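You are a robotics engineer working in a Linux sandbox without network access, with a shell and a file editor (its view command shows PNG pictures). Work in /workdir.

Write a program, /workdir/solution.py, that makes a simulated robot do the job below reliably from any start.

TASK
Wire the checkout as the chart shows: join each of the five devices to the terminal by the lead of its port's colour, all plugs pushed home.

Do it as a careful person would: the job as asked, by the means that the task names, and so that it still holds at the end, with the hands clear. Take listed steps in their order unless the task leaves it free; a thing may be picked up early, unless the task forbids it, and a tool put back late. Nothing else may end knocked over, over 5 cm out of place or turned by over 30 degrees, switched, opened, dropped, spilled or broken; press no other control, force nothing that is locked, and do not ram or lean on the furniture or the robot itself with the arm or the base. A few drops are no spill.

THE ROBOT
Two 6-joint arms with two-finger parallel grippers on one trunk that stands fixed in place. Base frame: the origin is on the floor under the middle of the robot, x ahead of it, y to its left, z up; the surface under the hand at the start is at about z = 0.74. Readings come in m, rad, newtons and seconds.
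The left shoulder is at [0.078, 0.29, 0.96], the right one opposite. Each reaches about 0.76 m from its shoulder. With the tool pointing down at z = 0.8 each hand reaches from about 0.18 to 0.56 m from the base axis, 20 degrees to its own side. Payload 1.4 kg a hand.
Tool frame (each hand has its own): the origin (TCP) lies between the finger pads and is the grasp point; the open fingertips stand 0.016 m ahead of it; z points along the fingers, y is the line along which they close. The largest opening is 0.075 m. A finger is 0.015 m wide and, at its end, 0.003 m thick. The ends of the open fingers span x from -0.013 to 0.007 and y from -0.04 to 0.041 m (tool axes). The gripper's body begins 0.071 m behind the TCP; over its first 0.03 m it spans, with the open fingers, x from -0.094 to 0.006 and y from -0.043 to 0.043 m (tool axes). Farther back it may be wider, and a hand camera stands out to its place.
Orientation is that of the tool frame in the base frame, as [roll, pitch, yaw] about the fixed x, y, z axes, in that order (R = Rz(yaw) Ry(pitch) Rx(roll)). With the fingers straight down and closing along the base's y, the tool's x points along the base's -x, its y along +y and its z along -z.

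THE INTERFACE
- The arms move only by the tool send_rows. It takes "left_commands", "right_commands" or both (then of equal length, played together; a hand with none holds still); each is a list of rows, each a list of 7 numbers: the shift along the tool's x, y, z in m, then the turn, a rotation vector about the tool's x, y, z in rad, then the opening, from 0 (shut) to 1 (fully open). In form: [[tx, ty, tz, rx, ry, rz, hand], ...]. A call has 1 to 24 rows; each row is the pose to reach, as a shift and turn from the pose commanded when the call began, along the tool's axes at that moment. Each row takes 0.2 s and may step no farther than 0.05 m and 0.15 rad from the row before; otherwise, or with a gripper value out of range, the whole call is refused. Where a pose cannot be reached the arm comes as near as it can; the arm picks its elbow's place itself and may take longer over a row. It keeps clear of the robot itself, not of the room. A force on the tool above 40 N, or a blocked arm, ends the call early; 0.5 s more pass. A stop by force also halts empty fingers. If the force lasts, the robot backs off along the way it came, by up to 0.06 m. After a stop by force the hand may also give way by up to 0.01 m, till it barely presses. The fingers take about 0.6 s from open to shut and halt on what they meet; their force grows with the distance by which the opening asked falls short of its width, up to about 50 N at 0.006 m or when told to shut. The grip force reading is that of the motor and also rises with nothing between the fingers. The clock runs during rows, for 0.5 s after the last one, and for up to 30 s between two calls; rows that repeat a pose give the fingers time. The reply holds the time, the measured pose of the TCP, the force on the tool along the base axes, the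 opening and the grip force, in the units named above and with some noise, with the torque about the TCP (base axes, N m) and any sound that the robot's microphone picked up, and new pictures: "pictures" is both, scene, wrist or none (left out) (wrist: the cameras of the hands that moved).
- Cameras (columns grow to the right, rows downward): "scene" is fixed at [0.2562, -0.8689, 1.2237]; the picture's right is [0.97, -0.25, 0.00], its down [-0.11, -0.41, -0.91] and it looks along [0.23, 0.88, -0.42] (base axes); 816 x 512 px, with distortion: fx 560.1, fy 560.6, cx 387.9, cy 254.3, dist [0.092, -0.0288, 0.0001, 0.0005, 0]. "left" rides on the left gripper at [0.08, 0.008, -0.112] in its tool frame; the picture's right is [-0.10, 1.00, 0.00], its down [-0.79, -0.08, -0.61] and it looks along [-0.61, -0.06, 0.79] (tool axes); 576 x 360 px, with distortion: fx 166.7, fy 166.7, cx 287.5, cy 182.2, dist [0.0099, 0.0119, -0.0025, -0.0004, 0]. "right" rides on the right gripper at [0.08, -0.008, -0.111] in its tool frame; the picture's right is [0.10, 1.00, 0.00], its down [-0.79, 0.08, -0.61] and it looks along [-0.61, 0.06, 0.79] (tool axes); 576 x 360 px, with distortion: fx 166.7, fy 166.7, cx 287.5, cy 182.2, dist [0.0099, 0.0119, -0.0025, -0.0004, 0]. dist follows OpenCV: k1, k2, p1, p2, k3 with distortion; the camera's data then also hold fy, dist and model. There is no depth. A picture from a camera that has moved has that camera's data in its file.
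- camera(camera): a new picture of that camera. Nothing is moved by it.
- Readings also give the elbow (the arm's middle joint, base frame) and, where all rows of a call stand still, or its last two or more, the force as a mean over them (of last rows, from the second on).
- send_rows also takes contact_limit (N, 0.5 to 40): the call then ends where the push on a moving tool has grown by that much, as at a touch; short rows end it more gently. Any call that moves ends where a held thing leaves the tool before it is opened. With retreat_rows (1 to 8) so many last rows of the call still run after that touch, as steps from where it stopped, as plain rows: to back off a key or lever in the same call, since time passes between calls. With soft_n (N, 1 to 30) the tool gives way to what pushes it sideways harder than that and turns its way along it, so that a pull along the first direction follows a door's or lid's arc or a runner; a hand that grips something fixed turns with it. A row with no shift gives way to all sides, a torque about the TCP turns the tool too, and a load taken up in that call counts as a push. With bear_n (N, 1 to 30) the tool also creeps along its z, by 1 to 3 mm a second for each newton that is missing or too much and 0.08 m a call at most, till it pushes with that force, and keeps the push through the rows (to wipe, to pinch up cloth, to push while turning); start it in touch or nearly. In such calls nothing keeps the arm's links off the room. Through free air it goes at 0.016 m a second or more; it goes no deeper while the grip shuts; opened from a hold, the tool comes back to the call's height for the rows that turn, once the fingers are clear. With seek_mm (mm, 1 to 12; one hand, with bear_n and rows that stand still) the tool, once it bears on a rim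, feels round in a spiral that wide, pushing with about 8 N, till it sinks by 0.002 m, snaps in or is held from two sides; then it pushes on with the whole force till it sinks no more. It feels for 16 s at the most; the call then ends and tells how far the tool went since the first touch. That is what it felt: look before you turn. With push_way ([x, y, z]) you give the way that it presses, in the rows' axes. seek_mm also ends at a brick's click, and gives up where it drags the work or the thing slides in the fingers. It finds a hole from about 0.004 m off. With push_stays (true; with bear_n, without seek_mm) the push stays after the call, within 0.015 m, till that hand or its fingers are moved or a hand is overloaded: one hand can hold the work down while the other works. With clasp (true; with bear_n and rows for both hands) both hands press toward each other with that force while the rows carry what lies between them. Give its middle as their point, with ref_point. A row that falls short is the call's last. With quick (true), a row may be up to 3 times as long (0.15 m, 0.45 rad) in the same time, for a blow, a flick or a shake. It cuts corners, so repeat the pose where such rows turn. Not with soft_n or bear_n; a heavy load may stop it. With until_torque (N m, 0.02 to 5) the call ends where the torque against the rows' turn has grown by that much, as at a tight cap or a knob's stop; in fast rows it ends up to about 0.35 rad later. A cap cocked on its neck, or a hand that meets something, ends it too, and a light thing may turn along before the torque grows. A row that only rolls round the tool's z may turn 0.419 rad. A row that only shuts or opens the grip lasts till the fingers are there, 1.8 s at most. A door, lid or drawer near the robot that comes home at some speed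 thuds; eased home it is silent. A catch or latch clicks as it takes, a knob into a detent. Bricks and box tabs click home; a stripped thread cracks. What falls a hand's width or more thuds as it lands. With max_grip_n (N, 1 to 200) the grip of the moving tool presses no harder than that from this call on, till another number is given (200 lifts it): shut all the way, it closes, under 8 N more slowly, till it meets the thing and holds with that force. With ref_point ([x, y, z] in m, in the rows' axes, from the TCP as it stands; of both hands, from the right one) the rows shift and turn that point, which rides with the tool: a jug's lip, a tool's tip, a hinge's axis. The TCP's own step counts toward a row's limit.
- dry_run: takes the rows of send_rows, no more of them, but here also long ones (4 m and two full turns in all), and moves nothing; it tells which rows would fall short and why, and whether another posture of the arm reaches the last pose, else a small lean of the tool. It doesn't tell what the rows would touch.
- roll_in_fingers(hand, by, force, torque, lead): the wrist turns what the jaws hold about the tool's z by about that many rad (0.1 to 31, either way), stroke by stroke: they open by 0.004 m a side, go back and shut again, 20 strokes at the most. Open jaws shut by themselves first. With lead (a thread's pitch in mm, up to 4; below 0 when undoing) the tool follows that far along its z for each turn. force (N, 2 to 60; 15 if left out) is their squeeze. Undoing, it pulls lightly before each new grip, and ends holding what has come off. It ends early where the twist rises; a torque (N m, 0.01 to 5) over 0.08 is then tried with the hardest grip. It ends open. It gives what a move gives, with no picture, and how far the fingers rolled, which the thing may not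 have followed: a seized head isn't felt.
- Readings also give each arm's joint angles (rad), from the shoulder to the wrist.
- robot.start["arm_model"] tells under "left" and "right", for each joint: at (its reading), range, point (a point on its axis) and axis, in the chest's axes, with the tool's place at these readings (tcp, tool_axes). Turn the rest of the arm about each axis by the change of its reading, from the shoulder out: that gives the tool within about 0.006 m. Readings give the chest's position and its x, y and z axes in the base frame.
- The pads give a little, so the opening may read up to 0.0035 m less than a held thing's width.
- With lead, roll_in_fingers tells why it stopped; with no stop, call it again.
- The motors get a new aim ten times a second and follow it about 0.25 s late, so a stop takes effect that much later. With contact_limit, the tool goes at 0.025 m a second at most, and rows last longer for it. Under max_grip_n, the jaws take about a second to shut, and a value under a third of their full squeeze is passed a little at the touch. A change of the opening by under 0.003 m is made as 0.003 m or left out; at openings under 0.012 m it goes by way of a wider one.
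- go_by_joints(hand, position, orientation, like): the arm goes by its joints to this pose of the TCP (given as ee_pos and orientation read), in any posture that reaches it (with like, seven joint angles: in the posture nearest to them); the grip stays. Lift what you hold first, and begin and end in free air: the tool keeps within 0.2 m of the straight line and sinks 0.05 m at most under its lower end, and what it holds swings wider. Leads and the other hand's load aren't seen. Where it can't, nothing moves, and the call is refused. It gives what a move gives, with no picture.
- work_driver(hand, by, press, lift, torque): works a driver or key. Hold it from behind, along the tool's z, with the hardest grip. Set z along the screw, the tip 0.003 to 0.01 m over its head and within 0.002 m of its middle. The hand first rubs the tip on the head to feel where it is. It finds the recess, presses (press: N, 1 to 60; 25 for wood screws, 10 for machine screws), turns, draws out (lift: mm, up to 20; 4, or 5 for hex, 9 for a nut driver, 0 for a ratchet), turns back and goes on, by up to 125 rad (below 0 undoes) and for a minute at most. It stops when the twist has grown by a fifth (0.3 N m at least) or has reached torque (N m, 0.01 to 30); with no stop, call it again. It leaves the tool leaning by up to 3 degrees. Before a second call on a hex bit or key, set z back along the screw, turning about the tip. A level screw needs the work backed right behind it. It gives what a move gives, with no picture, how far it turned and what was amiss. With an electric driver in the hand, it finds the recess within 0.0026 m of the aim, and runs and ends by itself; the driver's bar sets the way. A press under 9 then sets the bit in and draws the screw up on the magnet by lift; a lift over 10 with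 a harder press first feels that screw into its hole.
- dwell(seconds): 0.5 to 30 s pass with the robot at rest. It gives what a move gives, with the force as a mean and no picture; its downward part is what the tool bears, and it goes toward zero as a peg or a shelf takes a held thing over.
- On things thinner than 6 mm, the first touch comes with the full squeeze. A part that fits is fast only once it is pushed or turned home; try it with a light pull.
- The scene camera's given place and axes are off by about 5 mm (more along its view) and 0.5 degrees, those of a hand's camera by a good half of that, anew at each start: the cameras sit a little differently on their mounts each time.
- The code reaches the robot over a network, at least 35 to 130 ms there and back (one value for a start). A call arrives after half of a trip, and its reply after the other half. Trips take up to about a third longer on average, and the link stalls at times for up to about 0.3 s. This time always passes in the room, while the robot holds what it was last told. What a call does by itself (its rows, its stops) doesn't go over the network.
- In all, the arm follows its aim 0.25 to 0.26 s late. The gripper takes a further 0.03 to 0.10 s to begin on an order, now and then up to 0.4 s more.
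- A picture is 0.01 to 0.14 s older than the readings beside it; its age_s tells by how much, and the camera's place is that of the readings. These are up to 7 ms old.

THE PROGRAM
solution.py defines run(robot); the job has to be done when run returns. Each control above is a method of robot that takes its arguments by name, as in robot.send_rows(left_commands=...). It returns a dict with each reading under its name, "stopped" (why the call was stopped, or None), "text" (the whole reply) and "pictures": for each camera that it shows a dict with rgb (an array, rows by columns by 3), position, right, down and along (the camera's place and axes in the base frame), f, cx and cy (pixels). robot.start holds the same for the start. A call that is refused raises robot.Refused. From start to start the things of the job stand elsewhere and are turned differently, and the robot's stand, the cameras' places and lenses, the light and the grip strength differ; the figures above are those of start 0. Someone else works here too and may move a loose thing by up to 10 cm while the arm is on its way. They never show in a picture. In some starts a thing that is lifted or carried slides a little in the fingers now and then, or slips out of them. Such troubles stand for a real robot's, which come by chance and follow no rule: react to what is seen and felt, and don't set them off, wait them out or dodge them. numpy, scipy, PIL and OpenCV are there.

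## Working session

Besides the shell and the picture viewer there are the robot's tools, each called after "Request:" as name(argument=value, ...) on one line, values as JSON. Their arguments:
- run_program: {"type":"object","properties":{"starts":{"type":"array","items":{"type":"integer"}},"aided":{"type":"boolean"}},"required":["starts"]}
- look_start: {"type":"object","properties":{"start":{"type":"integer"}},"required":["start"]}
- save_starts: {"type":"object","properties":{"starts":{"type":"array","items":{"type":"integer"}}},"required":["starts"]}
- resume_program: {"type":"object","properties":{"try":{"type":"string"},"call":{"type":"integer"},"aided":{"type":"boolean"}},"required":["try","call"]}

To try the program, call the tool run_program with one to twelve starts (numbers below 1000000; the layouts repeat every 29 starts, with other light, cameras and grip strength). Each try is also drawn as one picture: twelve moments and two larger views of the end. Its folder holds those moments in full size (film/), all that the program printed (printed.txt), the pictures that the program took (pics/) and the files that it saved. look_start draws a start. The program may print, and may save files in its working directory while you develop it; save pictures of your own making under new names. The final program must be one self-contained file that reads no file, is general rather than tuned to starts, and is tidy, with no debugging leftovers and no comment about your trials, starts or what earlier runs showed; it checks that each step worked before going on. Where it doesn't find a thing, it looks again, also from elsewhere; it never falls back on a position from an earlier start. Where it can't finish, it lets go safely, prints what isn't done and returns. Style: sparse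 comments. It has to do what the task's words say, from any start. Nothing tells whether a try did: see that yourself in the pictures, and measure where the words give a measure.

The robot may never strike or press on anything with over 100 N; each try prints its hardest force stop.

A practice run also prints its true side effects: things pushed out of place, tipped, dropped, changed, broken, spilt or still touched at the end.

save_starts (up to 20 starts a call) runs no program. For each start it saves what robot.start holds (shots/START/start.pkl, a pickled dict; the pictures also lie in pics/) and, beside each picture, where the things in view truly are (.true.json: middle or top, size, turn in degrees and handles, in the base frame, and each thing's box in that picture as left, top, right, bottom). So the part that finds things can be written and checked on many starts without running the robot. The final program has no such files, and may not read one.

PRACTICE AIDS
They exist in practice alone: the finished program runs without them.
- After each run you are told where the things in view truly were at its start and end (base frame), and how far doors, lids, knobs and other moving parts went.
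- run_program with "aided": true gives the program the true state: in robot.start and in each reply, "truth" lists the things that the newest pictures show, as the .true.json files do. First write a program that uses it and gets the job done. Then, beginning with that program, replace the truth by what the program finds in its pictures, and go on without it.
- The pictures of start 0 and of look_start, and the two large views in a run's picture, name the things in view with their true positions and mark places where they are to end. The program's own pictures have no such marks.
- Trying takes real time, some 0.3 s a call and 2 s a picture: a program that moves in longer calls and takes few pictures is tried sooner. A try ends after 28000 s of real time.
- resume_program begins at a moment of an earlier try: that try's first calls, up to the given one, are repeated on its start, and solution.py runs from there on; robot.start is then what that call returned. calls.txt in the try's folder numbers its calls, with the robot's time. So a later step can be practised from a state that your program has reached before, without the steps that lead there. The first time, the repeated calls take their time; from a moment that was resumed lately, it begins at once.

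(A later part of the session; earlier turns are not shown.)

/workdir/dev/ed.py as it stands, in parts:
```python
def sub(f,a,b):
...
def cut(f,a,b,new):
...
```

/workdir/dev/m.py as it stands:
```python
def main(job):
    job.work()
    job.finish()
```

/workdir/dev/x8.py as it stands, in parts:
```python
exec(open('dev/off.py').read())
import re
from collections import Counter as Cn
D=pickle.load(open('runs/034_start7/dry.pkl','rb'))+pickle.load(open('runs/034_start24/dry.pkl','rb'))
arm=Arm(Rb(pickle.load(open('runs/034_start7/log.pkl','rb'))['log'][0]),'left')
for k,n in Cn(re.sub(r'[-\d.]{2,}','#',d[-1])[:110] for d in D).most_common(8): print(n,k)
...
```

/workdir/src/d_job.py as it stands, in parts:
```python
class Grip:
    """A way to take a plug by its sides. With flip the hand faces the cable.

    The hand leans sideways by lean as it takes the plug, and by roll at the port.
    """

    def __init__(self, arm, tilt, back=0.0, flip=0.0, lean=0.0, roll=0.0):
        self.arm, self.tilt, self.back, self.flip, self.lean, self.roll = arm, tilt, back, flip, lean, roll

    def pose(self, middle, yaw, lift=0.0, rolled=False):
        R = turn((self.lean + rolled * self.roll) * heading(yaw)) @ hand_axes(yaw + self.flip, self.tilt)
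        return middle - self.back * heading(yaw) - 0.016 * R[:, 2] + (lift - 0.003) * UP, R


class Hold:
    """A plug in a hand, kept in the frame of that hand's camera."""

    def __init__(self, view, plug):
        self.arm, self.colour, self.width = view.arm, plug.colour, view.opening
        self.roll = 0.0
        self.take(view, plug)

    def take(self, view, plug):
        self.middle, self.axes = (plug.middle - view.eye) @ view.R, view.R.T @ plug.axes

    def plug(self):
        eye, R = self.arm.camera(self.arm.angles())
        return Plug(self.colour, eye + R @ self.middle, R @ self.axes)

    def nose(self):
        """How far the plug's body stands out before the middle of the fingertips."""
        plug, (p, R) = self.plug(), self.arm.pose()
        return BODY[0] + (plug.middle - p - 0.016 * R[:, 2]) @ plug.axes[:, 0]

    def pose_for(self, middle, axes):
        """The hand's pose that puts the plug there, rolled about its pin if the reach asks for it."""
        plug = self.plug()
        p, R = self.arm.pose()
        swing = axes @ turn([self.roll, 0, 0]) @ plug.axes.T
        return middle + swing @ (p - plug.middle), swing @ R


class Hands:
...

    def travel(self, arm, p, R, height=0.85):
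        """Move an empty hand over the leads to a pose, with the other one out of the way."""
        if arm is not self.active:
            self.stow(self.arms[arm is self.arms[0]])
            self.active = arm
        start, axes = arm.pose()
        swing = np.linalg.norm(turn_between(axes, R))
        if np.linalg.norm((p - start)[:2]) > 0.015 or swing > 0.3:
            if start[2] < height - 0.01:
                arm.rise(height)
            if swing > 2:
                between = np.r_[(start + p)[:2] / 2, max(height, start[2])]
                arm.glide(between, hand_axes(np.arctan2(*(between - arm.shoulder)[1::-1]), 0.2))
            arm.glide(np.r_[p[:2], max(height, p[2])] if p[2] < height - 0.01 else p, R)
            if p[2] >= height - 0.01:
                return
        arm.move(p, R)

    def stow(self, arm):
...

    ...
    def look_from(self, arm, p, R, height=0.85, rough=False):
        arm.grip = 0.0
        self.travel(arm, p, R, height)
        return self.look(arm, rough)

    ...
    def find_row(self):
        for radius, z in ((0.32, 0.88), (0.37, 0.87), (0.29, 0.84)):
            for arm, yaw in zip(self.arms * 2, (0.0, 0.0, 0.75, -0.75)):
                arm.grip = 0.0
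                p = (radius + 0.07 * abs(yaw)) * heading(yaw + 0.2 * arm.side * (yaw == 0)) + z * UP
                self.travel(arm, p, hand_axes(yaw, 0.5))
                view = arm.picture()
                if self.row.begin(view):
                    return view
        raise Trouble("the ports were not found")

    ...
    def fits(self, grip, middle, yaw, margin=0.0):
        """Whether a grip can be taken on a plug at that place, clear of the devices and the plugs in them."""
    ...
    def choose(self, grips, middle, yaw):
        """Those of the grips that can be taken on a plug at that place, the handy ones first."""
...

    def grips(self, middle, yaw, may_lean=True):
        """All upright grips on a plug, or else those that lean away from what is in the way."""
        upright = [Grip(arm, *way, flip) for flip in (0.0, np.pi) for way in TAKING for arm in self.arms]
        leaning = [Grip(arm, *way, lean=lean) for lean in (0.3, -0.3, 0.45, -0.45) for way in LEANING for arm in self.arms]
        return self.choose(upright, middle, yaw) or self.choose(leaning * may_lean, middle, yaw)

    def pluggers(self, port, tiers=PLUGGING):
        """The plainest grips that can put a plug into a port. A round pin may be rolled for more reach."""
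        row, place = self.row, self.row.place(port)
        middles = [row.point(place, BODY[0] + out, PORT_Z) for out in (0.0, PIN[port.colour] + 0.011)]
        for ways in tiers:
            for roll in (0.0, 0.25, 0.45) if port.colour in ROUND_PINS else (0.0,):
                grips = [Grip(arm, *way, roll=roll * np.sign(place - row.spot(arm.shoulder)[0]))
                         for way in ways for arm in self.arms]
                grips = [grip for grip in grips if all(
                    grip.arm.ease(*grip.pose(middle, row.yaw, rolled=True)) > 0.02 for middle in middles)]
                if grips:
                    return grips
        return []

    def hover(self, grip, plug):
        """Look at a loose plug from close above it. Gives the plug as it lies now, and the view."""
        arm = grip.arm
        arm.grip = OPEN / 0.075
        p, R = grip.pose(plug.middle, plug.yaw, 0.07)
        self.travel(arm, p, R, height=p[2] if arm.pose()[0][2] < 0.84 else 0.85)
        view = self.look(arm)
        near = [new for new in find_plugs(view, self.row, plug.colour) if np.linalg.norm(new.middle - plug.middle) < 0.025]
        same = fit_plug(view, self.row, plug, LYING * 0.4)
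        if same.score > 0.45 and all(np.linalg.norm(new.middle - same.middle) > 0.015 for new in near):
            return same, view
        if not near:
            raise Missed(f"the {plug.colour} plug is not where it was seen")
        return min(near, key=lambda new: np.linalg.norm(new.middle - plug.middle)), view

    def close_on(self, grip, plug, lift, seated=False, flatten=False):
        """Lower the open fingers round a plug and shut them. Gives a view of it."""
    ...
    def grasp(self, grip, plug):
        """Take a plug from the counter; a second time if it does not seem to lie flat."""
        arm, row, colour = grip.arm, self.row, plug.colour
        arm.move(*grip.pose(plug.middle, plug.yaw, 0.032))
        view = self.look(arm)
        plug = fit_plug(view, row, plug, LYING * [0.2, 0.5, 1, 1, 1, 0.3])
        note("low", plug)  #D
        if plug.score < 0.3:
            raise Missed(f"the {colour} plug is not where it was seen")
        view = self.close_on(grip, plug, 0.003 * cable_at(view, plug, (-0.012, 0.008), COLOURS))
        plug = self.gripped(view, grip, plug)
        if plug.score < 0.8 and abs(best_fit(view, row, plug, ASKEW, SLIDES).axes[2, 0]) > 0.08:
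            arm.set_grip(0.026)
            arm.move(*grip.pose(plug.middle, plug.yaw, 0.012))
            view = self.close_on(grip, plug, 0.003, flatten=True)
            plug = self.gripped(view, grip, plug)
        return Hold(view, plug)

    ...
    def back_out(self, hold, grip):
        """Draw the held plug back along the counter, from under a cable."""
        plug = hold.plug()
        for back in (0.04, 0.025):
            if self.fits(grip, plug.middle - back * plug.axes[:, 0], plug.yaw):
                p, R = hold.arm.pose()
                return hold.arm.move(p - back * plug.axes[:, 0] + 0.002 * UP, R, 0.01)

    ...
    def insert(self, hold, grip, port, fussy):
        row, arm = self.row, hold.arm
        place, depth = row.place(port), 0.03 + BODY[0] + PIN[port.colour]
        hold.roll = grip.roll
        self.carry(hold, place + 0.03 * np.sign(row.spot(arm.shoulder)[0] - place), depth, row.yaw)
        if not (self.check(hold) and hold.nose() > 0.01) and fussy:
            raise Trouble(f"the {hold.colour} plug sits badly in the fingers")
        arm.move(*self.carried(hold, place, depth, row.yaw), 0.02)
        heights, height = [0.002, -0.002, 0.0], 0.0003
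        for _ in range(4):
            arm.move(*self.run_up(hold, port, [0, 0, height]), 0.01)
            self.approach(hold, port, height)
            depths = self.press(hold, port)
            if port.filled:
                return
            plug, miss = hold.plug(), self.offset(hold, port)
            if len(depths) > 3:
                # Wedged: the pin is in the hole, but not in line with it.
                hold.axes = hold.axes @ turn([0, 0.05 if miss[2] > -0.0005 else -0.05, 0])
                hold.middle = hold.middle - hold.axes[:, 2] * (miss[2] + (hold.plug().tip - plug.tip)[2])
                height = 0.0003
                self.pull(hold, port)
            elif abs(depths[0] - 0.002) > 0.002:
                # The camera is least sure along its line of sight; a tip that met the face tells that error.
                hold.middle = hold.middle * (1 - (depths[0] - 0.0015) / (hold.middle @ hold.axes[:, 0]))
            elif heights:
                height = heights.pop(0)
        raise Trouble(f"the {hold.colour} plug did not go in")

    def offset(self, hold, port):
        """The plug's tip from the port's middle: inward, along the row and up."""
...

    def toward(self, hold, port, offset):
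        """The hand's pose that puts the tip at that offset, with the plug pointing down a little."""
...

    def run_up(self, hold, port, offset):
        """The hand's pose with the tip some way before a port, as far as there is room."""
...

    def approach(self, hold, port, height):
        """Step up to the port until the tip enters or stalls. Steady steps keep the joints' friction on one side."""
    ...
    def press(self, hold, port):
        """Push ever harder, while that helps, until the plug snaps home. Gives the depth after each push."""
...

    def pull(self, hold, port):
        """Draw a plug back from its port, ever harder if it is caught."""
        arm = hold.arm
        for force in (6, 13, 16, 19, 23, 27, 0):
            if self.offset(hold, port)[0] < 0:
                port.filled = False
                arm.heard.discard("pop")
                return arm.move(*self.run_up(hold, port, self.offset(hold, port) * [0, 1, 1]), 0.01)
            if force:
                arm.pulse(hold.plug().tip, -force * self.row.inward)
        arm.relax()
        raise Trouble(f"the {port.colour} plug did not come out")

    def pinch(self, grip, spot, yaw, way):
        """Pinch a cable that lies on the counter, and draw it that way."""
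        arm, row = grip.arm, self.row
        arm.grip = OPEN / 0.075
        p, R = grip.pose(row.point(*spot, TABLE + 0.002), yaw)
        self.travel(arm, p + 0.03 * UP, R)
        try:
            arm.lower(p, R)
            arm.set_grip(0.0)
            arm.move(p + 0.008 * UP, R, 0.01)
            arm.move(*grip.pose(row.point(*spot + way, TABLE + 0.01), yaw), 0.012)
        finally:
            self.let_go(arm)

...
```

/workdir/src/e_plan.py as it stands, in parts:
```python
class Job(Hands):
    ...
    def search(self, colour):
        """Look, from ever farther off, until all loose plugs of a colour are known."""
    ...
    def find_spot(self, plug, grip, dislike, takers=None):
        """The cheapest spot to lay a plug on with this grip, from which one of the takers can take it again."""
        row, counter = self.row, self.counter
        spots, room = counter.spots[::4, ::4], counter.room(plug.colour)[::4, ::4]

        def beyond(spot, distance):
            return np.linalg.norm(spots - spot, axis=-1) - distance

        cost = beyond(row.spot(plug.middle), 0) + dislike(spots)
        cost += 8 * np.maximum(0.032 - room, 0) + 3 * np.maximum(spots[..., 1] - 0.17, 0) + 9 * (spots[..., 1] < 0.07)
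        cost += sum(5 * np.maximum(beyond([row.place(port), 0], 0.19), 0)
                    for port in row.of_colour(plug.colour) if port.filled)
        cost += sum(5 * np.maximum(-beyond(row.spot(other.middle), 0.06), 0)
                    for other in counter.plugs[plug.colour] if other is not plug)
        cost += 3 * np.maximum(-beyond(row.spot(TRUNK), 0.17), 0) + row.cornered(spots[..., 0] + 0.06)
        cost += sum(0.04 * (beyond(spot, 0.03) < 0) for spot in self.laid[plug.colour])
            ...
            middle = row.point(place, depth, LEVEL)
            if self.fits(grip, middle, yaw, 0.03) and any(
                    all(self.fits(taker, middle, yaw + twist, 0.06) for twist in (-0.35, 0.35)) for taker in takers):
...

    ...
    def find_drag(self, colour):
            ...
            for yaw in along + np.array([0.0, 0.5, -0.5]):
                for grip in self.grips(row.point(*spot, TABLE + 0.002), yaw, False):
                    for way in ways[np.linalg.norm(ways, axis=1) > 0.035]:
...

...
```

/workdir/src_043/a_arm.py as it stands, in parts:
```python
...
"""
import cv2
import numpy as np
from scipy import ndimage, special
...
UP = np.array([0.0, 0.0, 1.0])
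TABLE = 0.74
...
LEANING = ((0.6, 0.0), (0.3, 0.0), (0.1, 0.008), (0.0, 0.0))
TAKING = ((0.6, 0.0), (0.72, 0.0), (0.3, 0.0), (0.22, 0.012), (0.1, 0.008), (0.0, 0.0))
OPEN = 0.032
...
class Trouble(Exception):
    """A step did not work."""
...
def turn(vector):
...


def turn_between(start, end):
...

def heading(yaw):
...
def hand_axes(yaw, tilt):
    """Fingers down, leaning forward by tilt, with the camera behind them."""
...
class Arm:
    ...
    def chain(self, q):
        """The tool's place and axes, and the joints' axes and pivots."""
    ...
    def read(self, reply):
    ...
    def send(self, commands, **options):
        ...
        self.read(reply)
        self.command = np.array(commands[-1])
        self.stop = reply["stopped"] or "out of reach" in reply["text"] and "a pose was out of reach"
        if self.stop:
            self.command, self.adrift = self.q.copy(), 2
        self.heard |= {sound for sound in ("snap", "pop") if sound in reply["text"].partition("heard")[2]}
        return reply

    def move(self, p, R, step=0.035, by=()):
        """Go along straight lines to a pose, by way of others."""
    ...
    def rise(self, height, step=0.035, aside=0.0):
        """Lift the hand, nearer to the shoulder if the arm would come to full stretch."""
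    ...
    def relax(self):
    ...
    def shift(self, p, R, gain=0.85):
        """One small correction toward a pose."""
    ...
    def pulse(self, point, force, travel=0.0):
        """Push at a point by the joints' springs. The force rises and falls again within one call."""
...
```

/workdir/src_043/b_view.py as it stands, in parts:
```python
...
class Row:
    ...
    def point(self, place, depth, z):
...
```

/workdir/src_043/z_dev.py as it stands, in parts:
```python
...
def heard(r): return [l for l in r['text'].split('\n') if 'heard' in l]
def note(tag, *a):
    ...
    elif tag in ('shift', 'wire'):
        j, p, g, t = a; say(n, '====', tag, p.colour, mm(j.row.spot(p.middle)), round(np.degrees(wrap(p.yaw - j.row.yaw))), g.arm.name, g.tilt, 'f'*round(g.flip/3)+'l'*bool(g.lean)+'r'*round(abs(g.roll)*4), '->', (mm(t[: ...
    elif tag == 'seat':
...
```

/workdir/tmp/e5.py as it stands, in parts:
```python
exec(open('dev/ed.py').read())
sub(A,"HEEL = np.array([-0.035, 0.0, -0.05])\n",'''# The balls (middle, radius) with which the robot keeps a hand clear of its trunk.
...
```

```bash
cd /workdir && cat > tmp/p.py <<'EOF'
exec(open('dev/ed.py').read())
sub(A,'import cv2\nimport numpy','import re\n\nimport cv2\nimport numpy')
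cut(A,'        self.command = np.array(commands[-1])\n','        self.heard |=','''        short = re.search(r"row (\\d+): .*short by ([\\d.]+) m", reply["text"])
        self.stop = reply["stopped"] or short and "a pose was out of reach"
        if reply["stopped"]:
            self.command, self.adrift = self.q.copy(), 2
        elif short:
            before, asked = [self.command, *commands][int(short[1]) - 1:][:2]
            step = np.linalg.norm(self.chain(asked)[0] - self.chain(before)[0])
            self.command, self.adrift = asked + (before - asked) * min(1.0, float(short[2]) / (step + 1e-6)), 2
        else:
            self.command = np.array(commands[-1])
''')
cut(D,'class Grip:','class Hold:','''class Grip:
    """A way to take a plug by its sides. With flip the hand faces the cable.

    The hand leans sideways by lean as it takes the plug, and by roll at the port.
    With skew it comes down turned, and the fingers draw the plug round as they shut.
    """

    def __init__(self, arm, tilt, back=0.0, flip=0.0, lean=0.0, roll=0.0, skew=0.0):
        self.arm, self.tilt, self.back, self.flip = arm, tilt, back, flip
        self.lean, self.roll, self.skew = lean, roll, skew

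    def pose(self, middle, yaw, lift=0.0, rolled=False):
        R = turn((self.lean + rolled * self.roll) * heading(yaw)) @ hand_axes(yaw + self.flip + self.skew, self.tilt)
        return middle - self.back * heading(yaw) - 0.016 * R[:, 2] + (lift - 0.003) * UP, R

    def shut(self):
        """The same grip once the plug is in line with the fingers."""
        return Grip(self.arm, self.tilt, self.back, self.flip, self.lean, self.roll)


''')
cut(D,'    def travel(self','        if np.linalg.norm((p - start)[:2]) > 0.015','''    def travel(self, arm, p, R, opening, height=0.85):
        """Move an empty hand over the leads to a pose, with the other one out of the way."""
        if arm is not self.active:
            self.stow(self.arms[arm is self.arms[0]])
            self.active = arm
        if arm.pose()[0][2] < 0.8:
            arm.rise(0.83)
        arm.grip = opening / 0.075
        start, axes = arm.pose()
        swing = np.linalg.norm(turn_between(axes, R))
''')
sub(D,'''        arm.grip = 0.0
        self.travel(arm, p, R, height)
''','''        self.travel(arm, p, R, 0.0, height)
''')
sub(D,'''                arm.grip = 0.0
                p = (radius''','''                p = (radius''')
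sub(D,'self.travel(arm, p, hand_axes(yaw, 0.5))','self.travel(arm, p, hand_axes(yaw, 0.5), 0.0)')
sub(D,'''        arm.grip = OPEN / 0.075
        p, R = grip.pose(plug.middle, plug.yaw, 0.07)
        self.travel(arm, p, R, height=p[2] if''','''        p, R = grip.pose(plug.middle, plug.yaw, 0.07)
        self.travel(arm, p, R, OPEN + 0.02 * abs(grip.skew), p[2] if''')
sub(D,'''        arm.grip = OPEN / 0.075
        self.travel(arm, *grip.pose(plug.middle, plug.yaw, 0.05, True), height=0.83)''','''        self.travel(arm, *grip.pose(plug.middle, plug.yaw, 0.05, True), OPEN, 0.83)''')
sub(D,'''        arm.grip = OPEN / 0.075
        p, R = grip.pose(row.point(*spot, TABLE + 0.002), yaw)
        self.travel(arm, p + 0.03 * UP, R)''','''        p, R = grip.pose(row.point(*spot, TABLE + 0.002), yaw)
        self.travel(arm, p + 0.03 * UP, R, OPEN)''')
cut(D,'    def grips(self','    def pluggers(self','''    def grips(self, middle, yaw, plain=False):
        """All upright grips on a plug, or else those that turn or lean away from what is in the way."""
        arms = self.arms
        upright = [Grip(arm, *way, flip) for flip in (0.0, np.pi) for way in TAKING for arm in arms]
        skewed = [Grip(arm, tilt, skew=skew) for skew in (0.5, -0.5) for tilt in (0.6, 0.3) for arm in arms]
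        leaning = [Grip(arm, *way, lean=lean) for lean in (0.3, -0.3, 0.45, -0.45) for way in LEANING for arm in arms]
        tiers = (self.choose(grips, middle, yaw) for grips in ((upright,) if plain else (upright, skewed, leaning)))
        return next(filter(None, tiers), [])

''')
sub(E,'TABLE + 0.002), yaw, False):','TABLE + 0.002), yaw, plain=True):')
sub(D,'view = self.close_on(grip, plug, 0.003, flatten=True)','view = self.close_on(grip.shut(), plug, 0.003, flatten=True)')
sub(D,'arm.move(*grip.pose(plug.middle, plug.yaw, 0.012))','arm.move(*grip.shut().pose(plug.middle, plug.yaw, 0.012))')
sub(D,'if self.fits(grip, plug.middle - back * plug.axes[:, 0], plug.yaw):','if self.fits(grip.shut(), plug.middle - back * plug.axes[:, 0], plug.yaw):')
sub(E,'if self.fits(grip, middle, yaw, 0.03) and any(','if self.fits(grip.shut(), middle, yaw, 0.03) and any(')
sub(Z,"+'l'*bool(g.lean)","+'l'*bool(g.lean)+'s'*bool(g.skew)")
# wedged and not to be pulled
sub(D,'''            arm.move(*self.run_up(hold, port, [0, 0, height]), 0.01)
            self.approach(hold, port, height)
            depths = self.press(hold, port)
''','''            if free:
                arm.move(*self.run_up(hold, port, [0, 0, height]), 0.01)
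                self.approach(hold, port, height)
            depths = self.press(hold, port)
''')
sub(D,'heights, height = [0.002, -0.002, 0.0], 0.0003','heights, height, free = [0.002, -0.002, 0.0], 0.0003, True')
sub(D,'''            if len(depths) > 3:
''','''            if len(depths) > 3 or not free:
''')
sub(D,'''                height = 0.0003
                self.pull(hold, port)
''','''                height, free = 0.0003, self.pull(hold, port)
                if not free:
                    arm.shift(*self.toward(hold, port, [miss[0], 0, 0]))
''')
cut(D,'    def pull(self','    def pinch(self','''    def pull(self, hold, port):
        """Draw a plug back from its port, ever harder if it is caught. Tells whether it came out."""
        arm = hold.arm
        for force in (6, 13, 16, 19, 23, 27, 0):
            if self.offset(hold, port)[0] < 0:
                port.filled = False
                arm.heard.discard("pop")
                arm.move(*self.run_up(hold, port, self.offset(hold, port) * [0, 1, 1]), 0.01)
                return True
            if force:
                arm.pulse(hold.plug().tip, -force * self.row.inward)
        arm.relax()
        return False

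''')
sub(E,'''            self.pull(hold, port)
''','''            if not self.pull(hold, port):
                self.doubtful.add(port)
                raise Trouble(f"the {port.colour} plug did not come out")
''')
sub(D,'if same.score > 0.45 and all(','if same.score > 0.36 and all(')
EOF
python3 tmp/p.py && dev/mk.sh dev/m.py && sed -n '/def relax/,/def shift/p' src/a_arm.py
```

```text
    def relax(self):
        self.send(self.spaced([self.q])[:24])
        if self.strain() > 0.015:
            self.command, self.adrift = self.q.copy(), 2

    def shift(self, p, R, gain=0.85):
```

Request:
run_program(starts=[53,82,111,24], aided=true)

```text
start 53: the program ran to its end; ended at 860 s after 709 calls; force stops 0; side effects: none; picture: runs/045_start53/film.png
truly, at the start (base frame, m): blue lead middle [0.251, 0.365, 0.743]; blue plug middle [0.243, 0.429, 0.748], turned -49.0 degrees; blue plug middle [0.314, 0.348, 0.748], turned -49.0 degrees; red lead middle [0.331, 0.223, 0.743]; red plug middle [0.305, 0.283, 0.748], turned -34.0 degrees; red plug middle [0.395, 0.223, 0.748], turned -34.0 degrees; green lead middle [0.122, 0.524, 0.743]; green plug middle [0.102, 0.585, 0.748], turned -39.0 degrees; green plug middle [0.186, 0.517, 0.748], turned -39.0 degrees; yellow lead middle [0.481, -0.008, 0.743]; yellow plug middle [0.499, 0.053, 0.748], turned -74.0 degrees; yellow plug middle [0.528, -0.051, 0.748], turned -74.0 degrees; white lead middle [0.483, 0.141, 0.743]; white plug middle [0.454, 0.199, 0.748], turned -29.0 degrees; white plug middle [0.549, 0.147, 0.748], turned -29.0 degrees; orange t-shirt middle [0.756, -0.104, 0.766], its own corners (two of the hem, then the upper outer ends) [[0.749, -0.086, 0.741], [0.732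, -0.151, 0.741], [0.721, -0.192, 0.745], [0.76, -0.005, 0.741]], the middle of its top edge [0.675, -0.185, 0.741], 24% lying open
truly, at the end (base frame, m): blue lead middle [0.239, 0.399, 0.766]; blue plug middle [0.371, 0.352, 0.774], turned -46.0 degrees; blue plug middle [0.223, 0.499, 0.774], turned -45.0 degrees; red lead middle [0.29, 0.373, 0.774]; red plug middle [0.344, 0.376, 0.774], turned -46.0 degrees; red plug middle [0.294, 0.426, 0.774], turned -45.0 degrees; green lead middle [0.425, 0.238, 0.759]; green plug middle [0.42, 0.299, 0.774], turned -45.0 degrees; green plug middle [0.498, 0.222, 0.774], turned -45.0 degrees; yellow lead middle [0.452, 0.221, 0.773]; yellow plug middle [0.395, 0.324, 0.775], turned -45.0 degrees; yellow plug middle [0.554, 0.166, 0.774], turned -46.0 degrees; white lead middle [0.495, 0.157, 0.767]; white plug middle [0.448, 0.275, 0.774], turned -44.0 degrees; white plug middle [0.612, 0.111, 0.774], turned -45.0 degrees; wiring chart middle [0.584, 0.541, 0.873], turned -46.0 degrees
All ten plugs are home.
cpu 50.471730989 FILLED 10 {'red': 0, 'blue': 0, 'green': 0, 'yellow': 0, 'white': 0}

start 82: the program ran to its end; ended at 908 s after 702 calls; force stops 0; side effects: none; picture: runs/045_start82/film.png
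truly, at the start (base frame, m): blue lead middle [0.251, 0.365, 0.743]; blue plug middle [0.243, 0.429, 0.748], turned -49.0 degrees; blue plug middle [0.314, 0.348, 0.748], turned -49.0 degrees; red lead middle [0.331, 0.223, 0.743]; red plug middle [0.305, 0.283, 0.748], turned -34.0 degrees; red plug middle [0.395, 0.223, 0.748], turned -34.0 degrees; green lead middle [0.122, 0.524, 0.743]; green plug middle [0.102, 0.585, 0.748], turned -39.0 degrees; green plug middle [0.186, 0.517, 0.748], turned -39.0 degrees; yellow lead middle [0.481, -0.008, 0.743]; yellow plug middle [0.499, 0.053, 0.748], turned -74.0 degrees; yellow plug middle [0.528, -0.051, 0.748], turned -74.0 degrees; white lead middle [0.483, 0.141, 0.743]; white plug middle [0.454, 0.199, 0.748], turned -29.0 degrees; white plug middle [0.549, 0.147, 0.748], turned -29.0 degrees; wiring chart middle [0.584, 0.541, 0.873], turned -46.0 degrees
truly, at the end (base frame, m): blue lead middle [0.24, 0.4, 0.764]; blue plug middle [0.371, 0.352, 0.774], turned -46.0 degrees; blue plug middle [0.223, 0.499, 0.774], turned -45.0 degrees; red lead middle [0.258, 0.358, 0.77]; red plug middle [0.344, 0.376, 0.774], turned -45.0 degrees; red plug middle [0.294, 0.426, 0.774], turned -45.0 degrees; green lead middle [0.432, 0.234, 0.762]; green plug middle [0.421, 0.299, 0.775], turned -45.0 degrees; green plug middle [0.498, 0.222, 0.775], turned -45.0 degrees; yellow lead middle [0.441, 0.212, 0.766]; yellow plug middle [0.395, 0.325, 0.774], turned -45.0 degrees; yellow plug middle [0.554, 0.166, 0.774], turned -46.0 degrees; white lead middle [0.495, 0.157, 0.767]; white plug middle [0.448, 0.275, 0.774], turned -45.0 degrees; white plug middle [0.612, 0.111, 0.774], turned -46.0 degrees; wiring chart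 middle [0.584, 0.541, 0.873], turned -46.0 degrees
All ten plugs are home.
cpu 50.487036767 FILLED 10 {'red': 0, 'blue': 0, 'green': 0, 'yellow': 0, 'white': 0}

start 111: the program ran to its end; ended at 800 s after 667 calls; force stops 0; side effects: none; picture: runs/045_start111/film.png
truly, at the start (base frame, m): blue lead middle [0.251, 0.365, 0.743]; blue plug middle [0.243, 0.429, 0.748], turned -49.0 degrees; blue plug middle [0.314, 0.348, 0.748], turned -49.0 degrees; red lead middle [0.331, 0.223, 0.743]; red plug middle [0.305, 0.283, 0.748], turned -34.0 degrees; red plug middle [0.395, 0.223, 0.748], turned -34.0 degrees; green lead middle [0.122, 0.524, 0.743]; green plug middle [0.102, 0.585, 0.748], turned -39.0 degrees; green plug middle [0.186, 0.517, 0.748], turned -39.0 degrees; yellow lead middle [0.481, -0.008, 0.743]; yellow plug middle [0.499, 0.053, 0.748], turned -74.0 degrees; yellow plug middle [0.528, -0.051, 0.748], turned -74.0 degrees; white lead middle [0.483, 0.141, 0.743]; white plug middle [0.454, 0.199, 0.748], turned -29.0 degrees; white plug middle [0.549, 0.147, 0.748], turned -29.0 degrees; wiring chart middle [0.584, 0.542, 0.873], turned -46.0 degrees
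truly, at the end (base frame, m): blue lead middle [0.24, 0.399, 0.766]; blue plug middle [0.371, 0.352, 0.774], turned -46.0 degrees; blue plug middle [0.223, 0.499, 0.774], turned -45.0 degrees; red lead middle [0.266, 0.359, 0.778]; red plug middle [0.344, 0.376, 0.774], turned -46.0 degrees; red plug middle [0.294, 0.426, 0.774], turned -45.0 degrees; green lead middle [0.431, 0.235, 0.761]; green plug middle [0.421, 0.299, 0.775], turned -45.0 degrees; green plug middle [0.498, 0.222, 0.774], turned -44.0 degrees; yellow lead middle [0.441, 0.211, 0.766]; yellow plug middle [0.395, 0.325, 0.774], turned -45.0 degrees; yellow plug middle [0.554, 0.166, 0.774], turned -46.0 degrees; white lead middle [0.495, 0.157, 0.766]; white plug middle [0.448, 0.275, 0.774], turned -45.0 degrees; white plug middle [0.612, 0.111, 0.774], turned -46.0 degrees; wiring chart middle [0.584, 0.542, 0.873], turned -46.0 degrees
All ten plugs are home.
cpu 45.408310884 FILLED 10 {'red': 0, 'blue': 0, 'green': 0, 'yellow': 0, 'white': 0}

start 24: the program ran to its end; ended at 803 s after 644 calls; force stops 0; side effects: none; picture: runs/045_start24/film.png
truly, at the start (base frame, m): blue lead middle [0.251, 0.365, 0.743]; blue plug middle [0.243, 0.429, 0.748], turned -49.0 degrees; blue plug middle [0.314, 0.348, 0.748], turned -49.0 degrees; red lead middle [0.331, 0.223, 0.743]; red plug middle [0.305, 0.283, 0.748], turned -34.0 degrees; red plug middle [0.395, 0.223, 0.748], turned -34.0 degrees; green lead middle [0.122, 0.524, 0.743]; green plug middle [0.102, 0.585, 0.748], turned -39.0 degrees; green plug middle [0.186, 0.517, 0.748], turned -39.0 degrees; yellow lead middle [0.481, -0.008, 0.743]; yellow plug middle [0.499, 0.053, 0.748], turned -74.0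 degrees; yellow plug middle [0.528, -0.051, 0.748], turned -74.0 degrees; white lead middle [0.483, 0.141, 0.743]; white plug middle [0.454, 0.199, 0.748], turned -29.0 degrees; white plug middle [0.549, 0.147, 0.748], turned -29.0 degrees; wiring chart middle [0.584, 0.541, 0.873], turned -46.0 degrees
truly, at the end (base frame, m): blue lead middle [0.24, 0.399, 0.766]; blue plug middle [0.371, 0.352, 0.774], turned -45.0 degrees; blue plug middle [0.224, 0.499, 0.774], turned -44.0 degrees; red lead middle [0.292, 0.373, 0.77]; red plug middle [0.344, 0.376, 0.774], turned -45.0 degrees; red plug middle [0.294, 0.426, 0.774], turned -45.0 degrees; green lead middle [0.431, 0.235, 0.761]; green plug middle [0.421, 0.299, 0.774], turned -44.0 degrees; green plug middle [0.498, 0.222, 0.774], turned -45.0 degrees; yellow lead middle [0.441, 0.212, 0.765]; yellow plug middle [0.395, 0.325, 0.774], turned -45.0 degrees; yellow plug middle [0.554, 0.166, 0.774], turned -47.0 degrees; white lead middle [0.495, 0.157, 0.766]; white plug middle [0.448, 0.275, 0.774], turned -45.0 degrees; white plug middle [0.613, 0.111, 0.774], turned -45.0 degrees; wiring chart middle [0.584, 0.541, 0.873], turned -46.0 degrees
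All ten plugs are home.
cpu 46.0357592 FILLED 10 {'red': 0, 'blue': 0, 'green': 0, 'yellow': 0, 'white': 0}
```

```bash
cd /workdir && cp -r src src_045 && cat dev/w1.py | head -5; cat > dev/y4.py <<'EOF'
# summary of runs: troubles, stops, seats
import glob,re,sys
for pat in sys.argv[1:]:
  for d in sorted(glob.glob('runs/'+pat+'*'),key=lambda d:int(d.split('start')[1])):
    L=open(d+'/notes.txt').read().split('\n'); s=int(d.split('start')[1])
    T=[re.sub(r' TROUBLE( the)?','',l)[:60] for l in L if ' TROUBLE' in l]
    n=lambda k:sum(k in l for l in L)
    outs=[float(re.findall(r'\[ *(-?[\d.]+)',l)[0]) for l in L if ' seat ' in l]
    print(d[5:],'L%d'%(s%29),'wire',n('==== wire'),'shift',n('==== shift'),'drag',n('==== drag'),'ends',n('  end'),'stops',n('STOPPED')-n('blocked'),'pop',n('pop'),'seat %.1f..%.1f'%(min(outs or [0]),max(outs or [0])),T[:8])
EOF
python3 dev/y4.py 045
```

```text
exec(open('dev/off.py').read())
D=pickle.load(open(sys.argv[1]+'/log.pkl','rb')); L=D['log']; rb=Rb(L[0]); A={k:Arm(rb,k) for k in('left','right')}
lo,hi=int(sys.argv[2]),int(sys.argv[3])
txt={}
for l in open(sys.argv[1]+'/printed.txt'):
045_start24 L24 wire 10 shift 6 drag 0 ends 12 stops 0 pop 0 seat -1.3..0.6 []
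045_start53 L24 wire 12 shift 7 drag 0 ends 12 stops 0 pop 0 seat -2.0..0.4 []
045_start82 L24 wire 12 shift 7 drag 0 ends 12 stops 0 pop 0 seat -1.7..0.5 []
045_start111 L24 wire 10 shift 6 drag 0 ends 13 stops 0 pop 0 seat -0.4..0.5 []
```

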